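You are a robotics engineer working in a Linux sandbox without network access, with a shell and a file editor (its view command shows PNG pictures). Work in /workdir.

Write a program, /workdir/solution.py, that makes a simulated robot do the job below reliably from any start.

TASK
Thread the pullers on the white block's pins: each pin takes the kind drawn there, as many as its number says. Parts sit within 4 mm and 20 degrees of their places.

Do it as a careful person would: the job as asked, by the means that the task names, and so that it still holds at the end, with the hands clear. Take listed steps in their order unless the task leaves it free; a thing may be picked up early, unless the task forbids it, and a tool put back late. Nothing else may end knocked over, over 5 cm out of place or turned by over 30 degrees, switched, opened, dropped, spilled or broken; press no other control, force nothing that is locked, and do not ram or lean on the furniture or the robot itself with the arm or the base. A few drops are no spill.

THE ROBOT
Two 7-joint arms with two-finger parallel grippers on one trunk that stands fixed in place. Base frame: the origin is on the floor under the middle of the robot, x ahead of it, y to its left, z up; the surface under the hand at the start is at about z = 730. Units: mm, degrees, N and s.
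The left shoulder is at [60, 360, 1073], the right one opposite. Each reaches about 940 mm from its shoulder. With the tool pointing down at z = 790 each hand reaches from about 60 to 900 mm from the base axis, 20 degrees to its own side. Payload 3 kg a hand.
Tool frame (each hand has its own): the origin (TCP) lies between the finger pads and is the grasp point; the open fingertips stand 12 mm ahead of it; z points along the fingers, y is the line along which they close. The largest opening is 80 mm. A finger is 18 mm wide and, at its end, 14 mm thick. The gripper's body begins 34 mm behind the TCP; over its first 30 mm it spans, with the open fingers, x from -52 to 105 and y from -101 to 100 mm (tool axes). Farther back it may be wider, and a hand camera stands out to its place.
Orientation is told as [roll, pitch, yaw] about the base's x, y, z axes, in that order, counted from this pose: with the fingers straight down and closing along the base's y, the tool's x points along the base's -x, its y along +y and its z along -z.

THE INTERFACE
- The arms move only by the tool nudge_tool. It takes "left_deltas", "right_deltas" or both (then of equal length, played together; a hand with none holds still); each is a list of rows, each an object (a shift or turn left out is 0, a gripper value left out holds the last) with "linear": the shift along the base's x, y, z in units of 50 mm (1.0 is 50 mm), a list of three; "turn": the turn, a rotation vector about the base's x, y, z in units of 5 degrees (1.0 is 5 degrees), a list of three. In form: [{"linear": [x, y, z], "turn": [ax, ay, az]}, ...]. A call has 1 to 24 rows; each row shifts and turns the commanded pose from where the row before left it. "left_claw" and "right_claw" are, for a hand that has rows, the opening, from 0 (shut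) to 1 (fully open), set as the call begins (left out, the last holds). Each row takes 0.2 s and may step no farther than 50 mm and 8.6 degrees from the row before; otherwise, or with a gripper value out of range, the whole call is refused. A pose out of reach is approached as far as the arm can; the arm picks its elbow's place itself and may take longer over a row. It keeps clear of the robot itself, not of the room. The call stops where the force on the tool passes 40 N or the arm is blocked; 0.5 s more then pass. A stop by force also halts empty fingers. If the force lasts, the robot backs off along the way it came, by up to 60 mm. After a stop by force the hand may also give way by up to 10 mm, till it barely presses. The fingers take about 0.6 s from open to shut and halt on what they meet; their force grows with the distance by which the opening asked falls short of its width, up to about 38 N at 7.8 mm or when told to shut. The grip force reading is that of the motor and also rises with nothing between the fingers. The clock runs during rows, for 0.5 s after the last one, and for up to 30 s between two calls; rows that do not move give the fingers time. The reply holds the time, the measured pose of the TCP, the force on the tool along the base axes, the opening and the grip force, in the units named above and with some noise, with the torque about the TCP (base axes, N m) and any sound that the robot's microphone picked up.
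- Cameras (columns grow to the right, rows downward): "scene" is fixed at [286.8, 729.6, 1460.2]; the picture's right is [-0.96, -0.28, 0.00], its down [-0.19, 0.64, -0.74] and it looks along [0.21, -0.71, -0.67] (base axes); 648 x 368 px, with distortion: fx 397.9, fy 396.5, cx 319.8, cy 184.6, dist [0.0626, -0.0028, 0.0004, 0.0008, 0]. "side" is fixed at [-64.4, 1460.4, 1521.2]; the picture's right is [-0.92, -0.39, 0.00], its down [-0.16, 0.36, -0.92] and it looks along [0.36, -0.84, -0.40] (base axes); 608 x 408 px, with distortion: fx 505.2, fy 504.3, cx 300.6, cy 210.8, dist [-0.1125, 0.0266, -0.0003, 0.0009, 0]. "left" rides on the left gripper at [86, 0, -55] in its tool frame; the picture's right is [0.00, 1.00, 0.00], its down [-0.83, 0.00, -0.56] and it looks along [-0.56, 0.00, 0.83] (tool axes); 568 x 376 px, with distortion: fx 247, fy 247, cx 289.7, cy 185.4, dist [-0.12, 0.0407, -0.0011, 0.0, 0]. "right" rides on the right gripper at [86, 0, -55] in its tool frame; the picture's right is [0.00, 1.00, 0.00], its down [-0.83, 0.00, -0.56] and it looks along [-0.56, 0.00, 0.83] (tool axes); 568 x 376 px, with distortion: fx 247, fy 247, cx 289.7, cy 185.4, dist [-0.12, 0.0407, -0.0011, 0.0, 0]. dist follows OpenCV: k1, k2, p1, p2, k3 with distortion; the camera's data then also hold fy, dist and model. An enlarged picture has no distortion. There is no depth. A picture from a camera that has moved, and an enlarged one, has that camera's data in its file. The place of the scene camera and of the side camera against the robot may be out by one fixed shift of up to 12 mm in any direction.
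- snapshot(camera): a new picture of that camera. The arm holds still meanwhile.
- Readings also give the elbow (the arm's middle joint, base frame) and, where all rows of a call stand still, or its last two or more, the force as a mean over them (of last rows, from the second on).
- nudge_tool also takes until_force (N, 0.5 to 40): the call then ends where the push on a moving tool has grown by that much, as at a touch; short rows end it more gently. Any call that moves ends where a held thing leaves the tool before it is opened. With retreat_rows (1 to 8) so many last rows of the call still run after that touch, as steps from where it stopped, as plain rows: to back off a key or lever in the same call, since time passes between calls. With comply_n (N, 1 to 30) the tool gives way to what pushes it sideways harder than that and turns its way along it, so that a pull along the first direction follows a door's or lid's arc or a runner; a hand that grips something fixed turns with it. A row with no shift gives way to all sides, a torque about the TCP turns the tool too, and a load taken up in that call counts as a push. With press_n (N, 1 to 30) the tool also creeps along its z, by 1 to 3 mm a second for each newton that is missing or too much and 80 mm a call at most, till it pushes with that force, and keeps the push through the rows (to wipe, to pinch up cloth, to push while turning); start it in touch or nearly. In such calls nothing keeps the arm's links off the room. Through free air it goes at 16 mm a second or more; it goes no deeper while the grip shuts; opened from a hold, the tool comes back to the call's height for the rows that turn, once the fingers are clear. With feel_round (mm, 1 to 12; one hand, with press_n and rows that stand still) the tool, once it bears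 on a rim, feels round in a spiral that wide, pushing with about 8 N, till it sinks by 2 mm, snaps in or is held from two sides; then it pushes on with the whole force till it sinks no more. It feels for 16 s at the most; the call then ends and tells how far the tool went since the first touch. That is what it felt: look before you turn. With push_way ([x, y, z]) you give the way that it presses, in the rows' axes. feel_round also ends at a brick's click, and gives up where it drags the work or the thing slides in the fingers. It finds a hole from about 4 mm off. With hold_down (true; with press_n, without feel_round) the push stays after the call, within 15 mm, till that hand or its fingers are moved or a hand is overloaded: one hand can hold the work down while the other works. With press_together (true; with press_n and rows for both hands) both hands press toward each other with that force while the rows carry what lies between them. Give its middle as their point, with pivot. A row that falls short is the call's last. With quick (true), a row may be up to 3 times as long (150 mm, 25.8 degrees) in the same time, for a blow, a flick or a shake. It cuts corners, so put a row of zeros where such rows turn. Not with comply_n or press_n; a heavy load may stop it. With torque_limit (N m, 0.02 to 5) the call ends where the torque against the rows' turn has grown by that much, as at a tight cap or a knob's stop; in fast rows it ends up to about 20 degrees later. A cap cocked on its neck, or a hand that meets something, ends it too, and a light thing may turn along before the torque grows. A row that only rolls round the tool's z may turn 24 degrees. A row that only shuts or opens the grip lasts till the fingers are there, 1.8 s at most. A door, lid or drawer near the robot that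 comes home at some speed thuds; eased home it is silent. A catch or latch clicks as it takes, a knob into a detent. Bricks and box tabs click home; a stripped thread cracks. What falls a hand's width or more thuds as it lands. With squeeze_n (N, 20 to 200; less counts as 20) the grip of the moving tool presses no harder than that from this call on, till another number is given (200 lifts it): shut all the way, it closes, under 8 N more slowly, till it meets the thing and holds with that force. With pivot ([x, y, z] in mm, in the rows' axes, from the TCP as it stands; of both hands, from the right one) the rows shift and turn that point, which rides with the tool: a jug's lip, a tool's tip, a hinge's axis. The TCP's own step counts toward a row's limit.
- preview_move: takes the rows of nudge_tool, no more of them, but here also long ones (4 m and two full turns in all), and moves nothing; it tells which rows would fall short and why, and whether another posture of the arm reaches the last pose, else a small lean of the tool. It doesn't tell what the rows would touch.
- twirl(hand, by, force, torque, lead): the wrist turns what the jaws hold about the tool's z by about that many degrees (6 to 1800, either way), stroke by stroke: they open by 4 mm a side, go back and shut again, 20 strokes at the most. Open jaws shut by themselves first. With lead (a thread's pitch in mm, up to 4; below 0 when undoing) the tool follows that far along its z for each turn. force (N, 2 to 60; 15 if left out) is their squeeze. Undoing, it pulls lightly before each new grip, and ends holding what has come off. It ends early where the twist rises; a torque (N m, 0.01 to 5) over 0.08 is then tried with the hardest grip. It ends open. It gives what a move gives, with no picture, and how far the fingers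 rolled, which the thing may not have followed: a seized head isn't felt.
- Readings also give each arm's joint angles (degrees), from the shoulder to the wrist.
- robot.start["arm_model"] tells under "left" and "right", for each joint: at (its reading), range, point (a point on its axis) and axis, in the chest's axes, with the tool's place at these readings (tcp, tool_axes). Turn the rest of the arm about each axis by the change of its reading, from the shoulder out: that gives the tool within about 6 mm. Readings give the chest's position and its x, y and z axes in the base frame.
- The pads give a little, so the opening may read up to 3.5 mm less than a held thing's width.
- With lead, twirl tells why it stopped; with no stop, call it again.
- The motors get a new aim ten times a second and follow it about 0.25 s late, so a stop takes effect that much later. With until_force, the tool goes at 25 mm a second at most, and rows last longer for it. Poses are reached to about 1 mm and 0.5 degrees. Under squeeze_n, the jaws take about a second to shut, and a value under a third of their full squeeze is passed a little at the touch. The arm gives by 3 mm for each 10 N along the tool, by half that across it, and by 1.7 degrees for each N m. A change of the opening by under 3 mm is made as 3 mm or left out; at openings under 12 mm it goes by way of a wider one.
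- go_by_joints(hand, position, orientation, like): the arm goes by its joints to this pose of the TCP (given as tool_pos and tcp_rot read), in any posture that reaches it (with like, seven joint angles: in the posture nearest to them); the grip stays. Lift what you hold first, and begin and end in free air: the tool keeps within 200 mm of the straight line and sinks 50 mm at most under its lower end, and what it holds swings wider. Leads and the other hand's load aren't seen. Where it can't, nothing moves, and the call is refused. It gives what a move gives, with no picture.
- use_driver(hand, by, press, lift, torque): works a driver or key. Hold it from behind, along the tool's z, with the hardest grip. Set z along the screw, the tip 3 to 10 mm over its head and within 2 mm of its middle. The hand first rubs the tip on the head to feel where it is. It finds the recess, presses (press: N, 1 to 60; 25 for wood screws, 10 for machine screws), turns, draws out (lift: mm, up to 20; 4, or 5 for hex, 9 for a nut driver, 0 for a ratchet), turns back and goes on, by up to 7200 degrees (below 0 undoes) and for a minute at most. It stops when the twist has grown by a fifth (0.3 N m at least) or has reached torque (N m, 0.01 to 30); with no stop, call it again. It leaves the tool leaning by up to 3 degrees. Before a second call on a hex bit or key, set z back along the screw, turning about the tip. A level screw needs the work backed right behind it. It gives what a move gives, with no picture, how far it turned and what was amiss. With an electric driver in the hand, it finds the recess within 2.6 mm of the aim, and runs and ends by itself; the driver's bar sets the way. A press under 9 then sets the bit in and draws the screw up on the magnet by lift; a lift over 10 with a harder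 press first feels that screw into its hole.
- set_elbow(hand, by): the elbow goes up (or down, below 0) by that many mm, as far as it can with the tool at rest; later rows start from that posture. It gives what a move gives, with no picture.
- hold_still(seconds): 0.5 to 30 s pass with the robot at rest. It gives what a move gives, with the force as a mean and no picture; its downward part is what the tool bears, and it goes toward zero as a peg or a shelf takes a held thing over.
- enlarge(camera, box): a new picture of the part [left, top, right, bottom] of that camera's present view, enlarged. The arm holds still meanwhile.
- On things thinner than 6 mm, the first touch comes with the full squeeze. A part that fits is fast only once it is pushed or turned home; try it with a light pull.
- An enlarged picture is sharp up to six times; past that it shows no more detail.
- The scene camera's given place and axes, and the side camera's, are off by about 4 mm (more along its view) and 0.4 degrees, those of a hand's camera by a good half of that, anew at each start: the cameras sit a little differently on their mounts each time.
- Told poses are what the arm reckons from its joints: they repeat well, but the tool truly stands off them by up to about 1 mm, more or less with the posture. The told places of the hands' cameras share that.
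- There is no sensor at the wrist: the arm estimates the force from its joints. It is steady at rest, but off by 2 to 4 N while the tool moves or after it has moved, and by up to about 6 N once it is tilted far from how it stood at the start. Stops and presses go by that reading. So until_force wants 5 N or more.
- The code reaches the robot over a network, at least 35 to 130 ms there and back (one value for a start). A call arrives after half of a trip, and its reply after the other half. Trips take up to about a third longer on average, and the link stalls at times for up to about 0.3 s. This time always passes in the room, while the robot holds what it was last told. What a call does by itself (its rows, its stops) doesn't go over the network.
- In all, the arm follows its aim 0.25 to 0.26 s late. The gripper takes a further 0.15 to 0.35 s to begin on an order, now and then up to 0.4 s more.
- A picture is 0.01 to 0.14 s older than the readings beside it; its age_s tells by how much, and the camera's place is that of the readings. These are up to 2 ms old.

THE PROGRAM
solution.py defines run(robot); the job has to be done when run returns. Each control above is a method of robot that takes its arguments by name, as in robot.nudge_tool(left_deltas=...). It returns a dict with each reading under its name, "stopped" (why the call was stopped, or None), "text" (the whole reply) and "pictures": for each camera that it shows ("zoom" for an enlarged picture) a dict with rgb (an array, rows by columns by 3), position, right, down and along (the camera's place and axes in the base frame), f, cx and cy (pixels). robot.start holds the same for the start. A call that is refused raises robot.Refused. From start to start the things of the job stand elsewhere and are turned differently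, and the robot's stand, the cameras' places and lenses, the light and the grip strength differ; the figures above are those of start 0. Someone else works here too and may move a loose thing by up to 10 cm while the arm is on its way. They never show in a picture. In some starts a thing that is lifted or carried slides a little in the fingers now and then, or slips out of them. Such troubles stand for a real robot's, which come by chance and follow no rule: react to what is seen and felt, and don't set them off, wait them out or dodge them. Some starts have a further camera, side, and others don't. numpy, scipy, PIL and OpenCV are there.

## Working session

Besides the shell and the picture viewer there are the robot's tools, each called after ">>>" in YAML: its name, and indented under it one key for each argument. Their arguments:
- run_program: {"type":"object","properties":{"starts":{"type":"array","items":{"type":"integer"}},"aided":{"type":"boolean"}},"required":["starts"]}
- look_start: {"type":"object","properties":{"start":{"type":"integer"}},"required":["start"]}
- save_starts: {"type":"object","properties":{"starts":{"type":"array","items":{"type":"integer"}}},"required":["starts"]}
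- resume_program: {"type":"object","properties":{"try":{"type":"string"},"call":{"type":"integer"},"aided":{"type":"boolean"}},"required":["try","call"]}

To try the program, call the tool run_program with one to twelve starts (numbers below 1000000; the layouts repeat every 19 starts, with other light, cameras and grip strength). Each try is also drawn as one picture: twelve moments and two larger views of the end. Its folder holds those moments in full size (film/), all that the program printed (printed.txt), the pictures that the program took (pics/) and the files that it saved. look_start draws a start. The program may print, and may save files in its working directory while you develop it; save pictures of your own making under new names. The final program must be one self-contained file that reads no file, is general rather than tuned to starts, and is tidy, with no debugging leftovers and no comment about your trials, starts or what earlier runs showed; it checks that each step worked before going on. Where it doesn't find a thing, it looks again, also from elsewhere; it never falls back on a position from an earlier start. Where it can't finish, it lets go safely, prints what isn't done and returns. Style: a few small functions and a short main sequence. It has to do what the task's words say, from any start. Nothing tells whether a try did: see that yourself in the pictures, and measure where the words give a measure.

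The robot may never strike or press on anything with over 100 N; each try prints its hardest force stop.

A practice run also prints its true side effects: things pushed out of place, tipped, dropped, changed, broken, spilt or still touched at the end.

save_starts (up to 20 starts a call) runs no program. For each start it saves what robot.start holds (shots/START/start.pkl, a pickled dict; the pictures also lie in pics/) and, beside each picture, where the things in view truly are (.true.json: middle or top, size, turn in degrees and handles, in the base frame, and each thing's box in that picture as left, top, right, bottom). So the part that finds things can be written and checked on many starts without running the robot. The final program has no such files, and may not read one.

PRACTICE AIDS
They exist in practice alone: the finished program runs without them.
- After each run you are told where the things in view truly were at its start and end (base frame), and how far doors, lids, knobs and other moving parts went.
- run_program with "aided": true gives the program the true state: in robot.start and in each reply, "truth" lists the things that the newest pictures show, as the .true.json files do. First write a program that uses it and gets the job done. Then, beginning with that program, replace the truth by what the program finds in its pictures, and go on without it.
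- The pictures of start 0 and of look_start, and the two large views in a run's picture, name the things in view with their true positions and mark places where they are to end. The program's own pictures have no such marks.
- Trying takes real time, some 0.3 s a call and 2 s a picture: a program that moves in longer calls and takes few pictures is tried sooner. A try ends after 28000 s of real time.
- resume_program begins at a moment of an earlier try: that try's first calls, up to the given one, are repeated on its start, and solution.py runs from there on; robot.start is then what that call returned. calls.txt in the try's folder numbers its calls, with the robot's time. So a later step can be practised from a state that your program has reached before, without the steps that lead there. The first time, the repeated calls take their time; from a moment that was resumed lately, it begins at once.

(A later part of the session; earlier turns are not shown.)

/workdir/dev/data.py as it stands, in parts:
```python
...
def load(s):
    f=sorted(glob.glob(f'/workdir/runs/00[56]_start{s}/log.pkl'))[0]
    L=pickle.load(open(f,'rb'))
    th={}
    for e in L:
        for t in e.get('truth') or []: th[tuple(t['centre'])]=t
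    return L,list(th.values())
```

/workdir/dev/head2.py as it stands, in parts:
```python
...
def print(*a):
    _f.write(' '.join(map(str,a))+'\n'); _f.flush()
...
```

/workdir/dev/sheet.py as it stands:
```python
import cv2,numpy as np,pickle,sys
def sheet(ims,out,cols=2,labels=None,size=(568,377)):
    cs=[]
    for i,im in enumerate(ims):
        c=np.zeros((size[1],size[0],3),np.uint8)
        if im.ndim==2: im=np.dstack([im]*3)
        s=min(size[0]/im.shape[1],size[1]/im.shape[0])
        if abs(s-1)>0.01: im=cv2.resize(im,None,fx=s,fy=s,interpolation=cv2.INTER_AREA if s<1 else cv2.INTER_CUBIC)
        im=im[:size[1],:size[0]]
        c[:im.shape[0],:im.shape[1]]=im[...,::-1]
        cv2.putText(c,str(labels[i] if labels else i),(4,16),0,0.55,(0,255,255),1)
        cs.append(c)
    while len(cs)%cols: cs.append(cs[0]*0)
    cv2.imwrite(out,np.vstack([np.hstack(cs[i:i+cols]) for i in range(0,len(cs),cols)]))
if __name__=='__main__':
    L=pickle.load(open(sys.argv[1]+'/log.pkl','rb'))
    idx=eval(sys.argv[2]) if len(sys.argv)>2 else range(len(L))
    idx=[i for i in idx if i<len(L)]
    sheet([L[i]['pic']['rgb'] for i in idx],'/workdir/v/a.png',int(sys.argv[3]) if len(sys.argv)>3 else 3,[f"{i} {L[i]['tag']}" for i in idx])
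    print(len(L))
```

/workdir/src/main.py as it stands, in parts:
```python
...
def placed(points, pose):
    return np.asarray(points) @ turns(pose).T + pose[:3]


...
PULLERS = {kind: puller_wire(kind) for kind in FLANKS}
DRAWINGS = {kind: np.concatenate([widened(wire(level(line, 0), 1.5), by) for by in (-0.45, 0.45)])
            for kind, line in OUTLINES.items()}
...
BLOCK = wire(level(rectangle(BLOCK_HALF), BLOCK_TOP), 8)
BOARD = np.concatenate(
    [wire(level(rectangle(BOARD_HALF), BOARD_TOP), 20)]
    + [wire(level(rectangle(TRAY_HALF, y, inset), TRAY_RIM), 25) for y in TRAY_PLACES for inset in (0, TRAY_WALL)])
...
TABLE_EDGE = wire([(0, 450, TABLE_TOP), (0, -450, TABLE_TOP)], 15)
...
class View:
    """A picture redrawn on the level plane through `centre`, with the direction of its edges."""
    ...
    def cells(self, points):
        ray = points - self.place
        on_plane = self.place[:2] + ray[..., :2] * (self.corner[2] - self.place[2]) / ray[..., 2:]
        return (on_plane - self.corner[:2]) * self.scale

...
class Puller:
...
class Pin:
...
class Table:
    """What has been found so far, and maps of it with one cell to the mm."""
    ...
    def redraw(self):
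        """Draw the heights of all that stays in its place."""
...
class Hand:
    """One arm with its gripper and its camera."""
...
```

View /workdir/runs/009_start0/film.png

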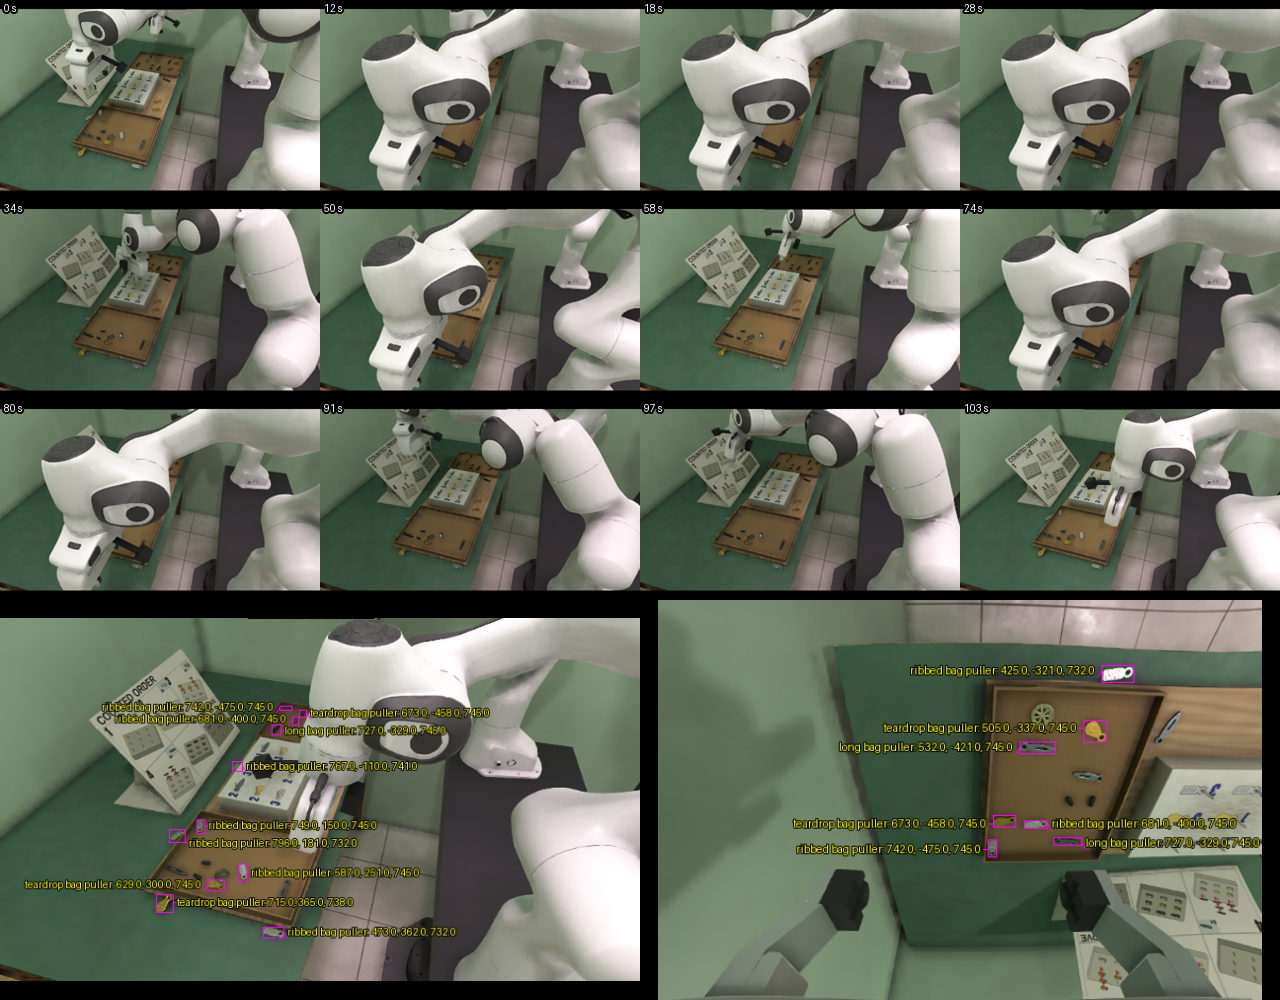

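```bash
cd /workdir && cat > dev/lib.py <<'E'
import sys,pickle,glob,re,cv2,numpy as np
sys.path[:0]=['/workdir/src','/workdir/dev']
import main as M
from main import *
from sheet import sheet
M.dbg=lambda *a:None; M.keep=lambda *a,**k:None
np.set_printoptions(precision=2,suppress=True,linewidth=170)
def folder(n,s=None):
    return sorted(glob.glob(f'/workdir/runs/{int(n):03d}_start{"*" if s is None else s}'))[0]
def log(n,s=None): return pickle.load(open(folder(n,s)+'/log.pkl','rb'))
def draw(v,edges,pose,im=None,col=(255,0,0),k=1,r=12):
    if im is None: im=cv2.resize(v.rgb,None,fx=k,fy=k,interpolation=cv2.INTER_CUBIC)
    e=edges[edges[:,6]==0] if edges.shape[1]>6 else edges
    for x,y in (v.cells(placed(e[:,:3],pose))+.5)*k-.5:
        if abs(x)<1e4 and abs(y)<1e4: cv2.circle(im,(int(x*16),int(y*16)),r,col,-1,cv2.LINE_AA,4)
    return im
def table_of(n,s=None):
    d=pickle.load(open(folder(n,s)+'/table.pkl','rb'))
    t=Table()
    t.block,t.board,t.card,t.edge=d['block'],d['board'],d['card'],d['edge']
    t.clutter=np.unpackbits(d['clutter']).reshape(Table.SHAPE)
    t.pins=[Pin(**p) for p in d['pins']]; t.pullers=[Puller(**p) for p in d['pullers']]
    t.redraw()
    class R: start=d['start']
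    hands=[Hand(R,n,t) for n in('left','right')]
    for h,e in zip(hands,d['errors']): h.error=e
    hands[0].other,hands[1].other=hands[::-1]
    return t,hands
E
cat > /tmp/a.py <<'E'
import sys; sys.path.insert(0,'/workdir/dev')
from lib import *
L=log(9); t,h=table_of(9)
v=View(*L[1]['views'][0]); im=draw(v,BLOCK,L[1]['pose'],k=3)
for p in t.pins: draw(v,DRAWINGS[p.kind],p.pose,im,k=3,r=8)
cv2.imwrite('v/a.png',cv2.rotate(im,cv2.ROTATE_90_CLOCKWISE)[...,::-1])
ims=[]
for a in L[2]['views']:
    v=View(*a); im=draw(v,BOARD,t.board,r=24); draw(v,TABLE_EDGE,t.edge,im,r=24)
    for p in t.pullers: draw(v,PULLERS[p.kind],p.pose,im,(0,255,255),r=6)
    im[~v.valid]//=3
    ims.append(im); print(a[2],v.place,v.scale)
sheet(ims,'v/b.png',6,size=(260,390))
E
python3 /tmp/a.py
```

```text
[ 470.29 -472.51  745.  ] [ 470.05 -472.52 1110.37] 1.5625288257707575
[ 640.29 -472.51  745.  ] [ 639.55 -473.11 1111.37] 1.5579575104350514
[ 810.29 -472.51  745.  ] [ 811.74 -472.59 1111.98] 1.568866576463337
[ 810.29 -207.51  745.  ] [ 812.95 -207.19 1111.07] 1.5592048791093986
[ 640.29 -207.51  745.  ] [ 642.75 -206.09 1111.37] 1.5579051984943235
[ 470.29 -207.51  745.  ] [ 472.01 -206.39 1110.88] 1.437965821350377
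[470.29  62.49 745.  ] [ 469.88   61.67 1106.42] 1.438389567956614
[640.29  62.49 745.  ] [ 640.86   63.76 1107.04] 1.42374791194566
[810.29  62.49 745.  ] [ 810.43   62.14 1106.72] 1.4375086343329107
[810.29 327.49 745.  ] [ 812.4   327.76 1106.31] 1.4327092774435248
[640.29 327.49 745.  ] [ 642.61  328.06 1107.19] 1.5685992695032138
[470.29 327.49 745.  ] [ 470.92  325.75 1106.94] 1.4183669266877883
```

View /workdir/v/a.png

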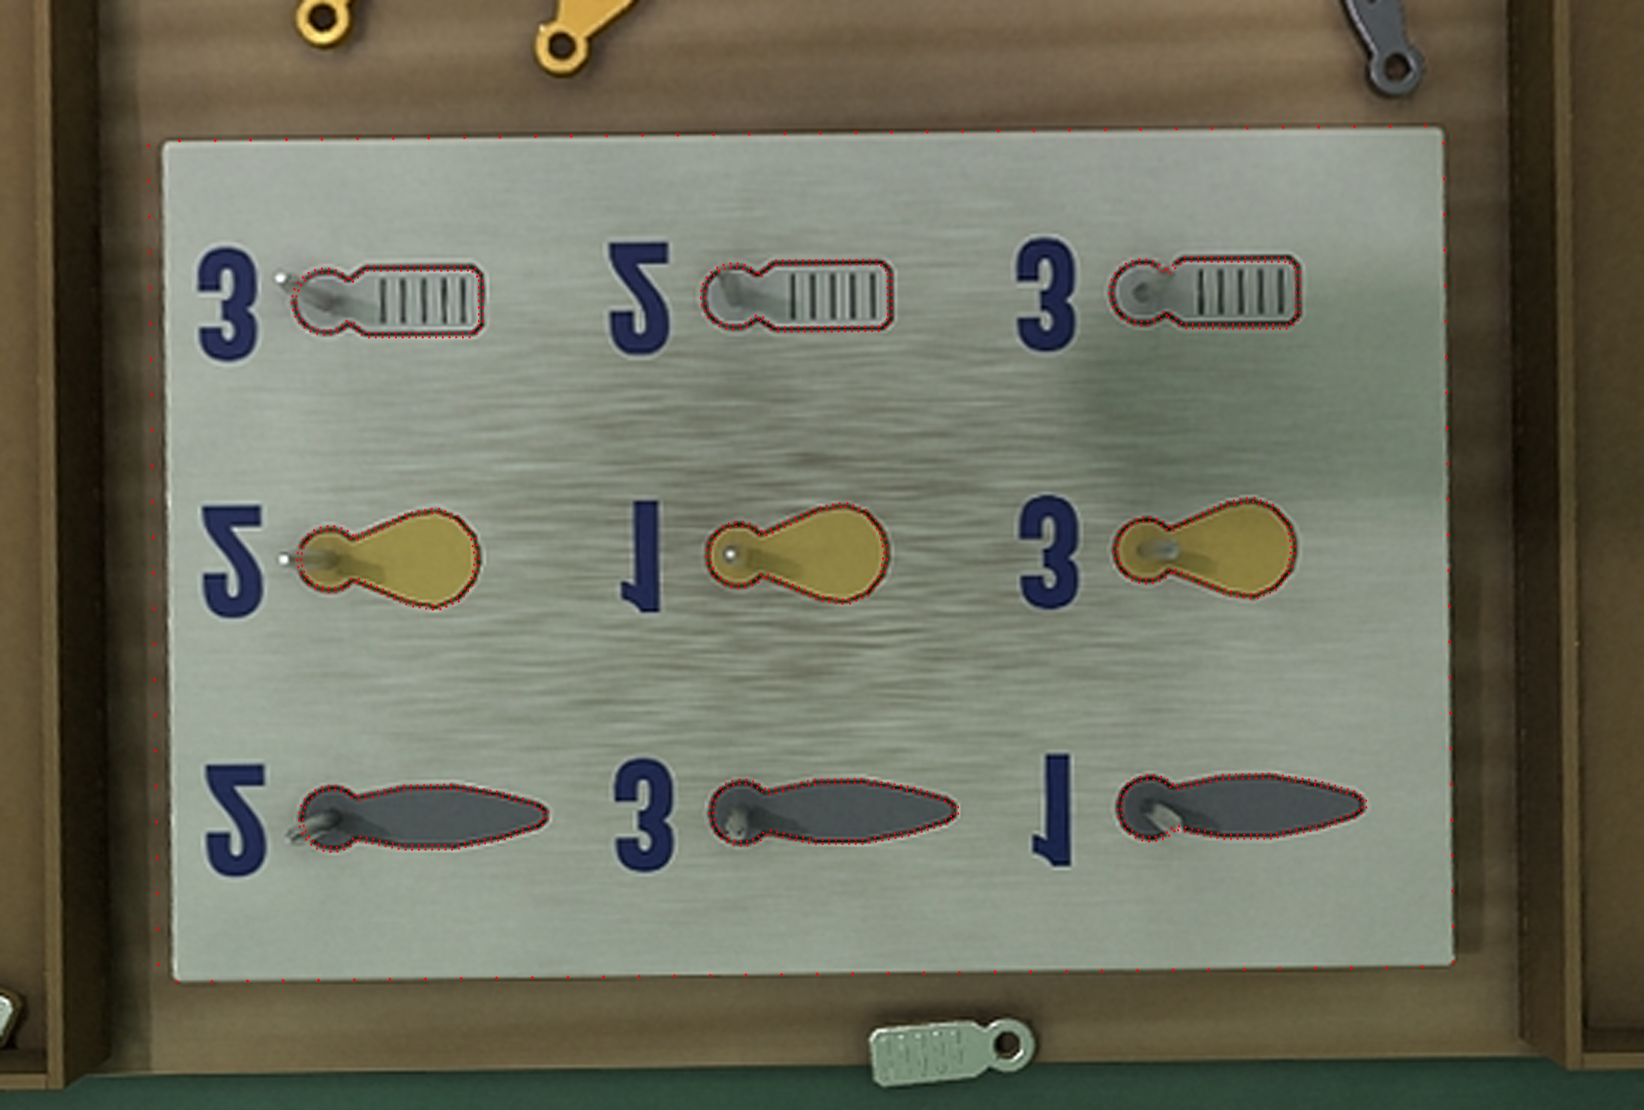

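View /workdir/v/b.png

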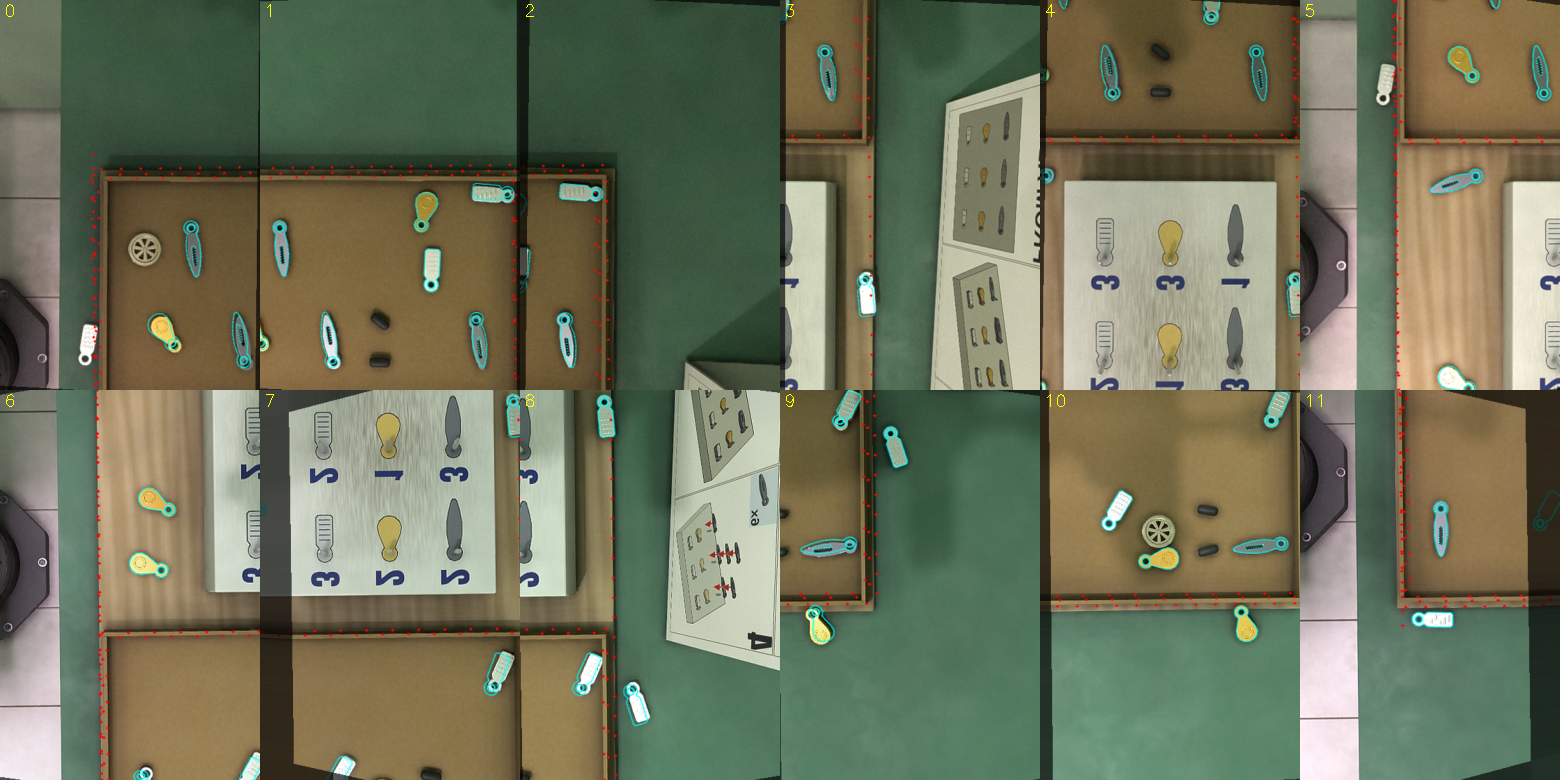

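```bash
cd /workdir && python3 - <<'E'
import json,glob
for f in sorted(glob.glob('shots/0/pics/*.true.json'))[:1]:
    d=json.load(open(f)); d=d if isinstance(d,list) else d
    print(f,str(d)[:600])
names=set()
for f in glob.glob('shots/*/pics/*.true.json'):
    d=json.load(open(f))
    for t in (d if isinstance(d,list) else d.get('things',[])): names.add(t.get('name'))
print(names)
E
cat > /tmp/a.py <<'E'
import sys; sys.path.insert(0,'/workdir/dev')
from lib import *
L=log(7,1)
for i,e in enumerate(L): print(i,e['tag'],e['r']['left_tool_pos'],e['r']['left_tcp_rot'],e['r']['left_finger_gap'],round(e['pic']['f']))
sheet([e['pic']['rgb'] for e in L if e['tag']][:12],'v/a.png',3,[e['tag'] for e in L if e['tag']][:12],size=(500,332))
E
python3 /tmp/a.py | head -30
```

```text
shots/0/pics/000_left.true.json {'time_s': 0.0, 'things': [{'name': 'ribbed bag puller', 'centre': [796.0, 181.0, 732.0], 'size': [42.0, 15.0, 5.0], 'yaw': 72.0, 'tilt': 0, 'foot_top_z': [730.0, 735.0], 'box': [240, 181, 264, 192]}, {'name': 'ribbed bag puller', 'centre': [587.0, 251.0, 745.0], 'size': [42.0, 15.0, 5.0], 'yaw': -58.0, 'tilt': 0, 'foot_top_z': [743.0, 748.0], 'box': [276, 49, 306, 73]}, {'name': 'ribbed bag puller', 'centre': [742.0, -475.0, 745.0], 'size': [42.0, 15.0, 5.0], 'yaw': -176.0, 'tilt': 0, 'foot_top_z': [743.0, 748.0]}, {'name': 'ribbed bag puller', 'centre': [473.0, 362.0, 732.0], 'size': [42.0, 
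{'long bag puller', 'ribbed bag puller', 'teardrop bag puller'}
0 pre [450.5, 135.0, 795.3] [-0.2, 0.0, -51.6] 23.0 731
1 held0 [450.5, 135.5, 756.3] [0.2, 0.3, -52.0] 14.0 738
2 held [451.2, 136.0, 850.2] [-0.3, 0.1, -52.0] 14.0 738
3 hover [483.7, -38.4, 827.6] [0.1, -0.5, 90.1] 14.0 247
4 hover [483.7, -38.4, 827.6] [0.1, -0.5, 90.1] 14.0 738
5 down [483.7, -38.1, 797.2] [0.2, 0.2, 90.1] 14.0 738
6 after [483.4, -37.8, 849.4] [0.2, 0.2, 90.1] 23.0 852
7 pre [520.2, 175.8, 795.1] [-0.1, 0.2, -49.1] 29.9 730
8 held0 [520.0, 175.4, 756.6] [0.2, 0.0, -49.2] 20.2 738
9 held [520.0, 175.9, 849.5] [-0.2, 0.2, -48.8] 20.2 738
10 hover [540.6, -41.8, 827.9] [-0.3, 0.2, 90.1] 20.2 247
11 hover [540.6, -41.8, 827.9] [-0.3, 0.2, 90.1] 20.2 738
12 down [540.8, -41.5, 798.7] [0.0, -0.2, 90.1] 20.2 738
13 after [540.8, -41.1, 850.4] [0.0, 0.3, 89.7] 30.2 862
14 pre [383.8, 222.6, 795.0] [0.1, -0.3, 90.1] 22.0 727
15 held0 [383.2, 222.0, 756.8] [-0.3, 0.1, 90.1] 12.2 738
16 held [382.9, 223.5, 850.0] [0.5, 0.1, 90.1] 12.2 738
17 hover [599.0, -39.8, 827.8] [-0.1, -0.2, -90.1] 12.2 247
18 hover [599.0, -39.8, 827.8] [-0.1, -0.2, -90.1] 12.2 738
19 down [599.2, -38.9, 797.7] [-0.1, -0.2, -90.1] 12.2 738
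20 after [599.5, -38.4, 849.7] [0.0, 0.1, -90.2] 22.3 725
21 len [385.5, -57.5, 830.3] [0.1, 0.1, -133.8] 41.0 546
22 len [399.0, -101.1, 830.7] [0.1, -0.1, -90.5] 41.0 546
23 after [400.9, -99.5, 830.1] [-0.3, 0.0, -90.1] 51.8 924
24 drag0 [384.2, 81.3, 880.0] [-0.2, 0.1, 0.2] 0.0 955
25 drag1 [384.0, 82.6, 879.5] [-0.2, -0.1, -0.2] 0.0 809
```

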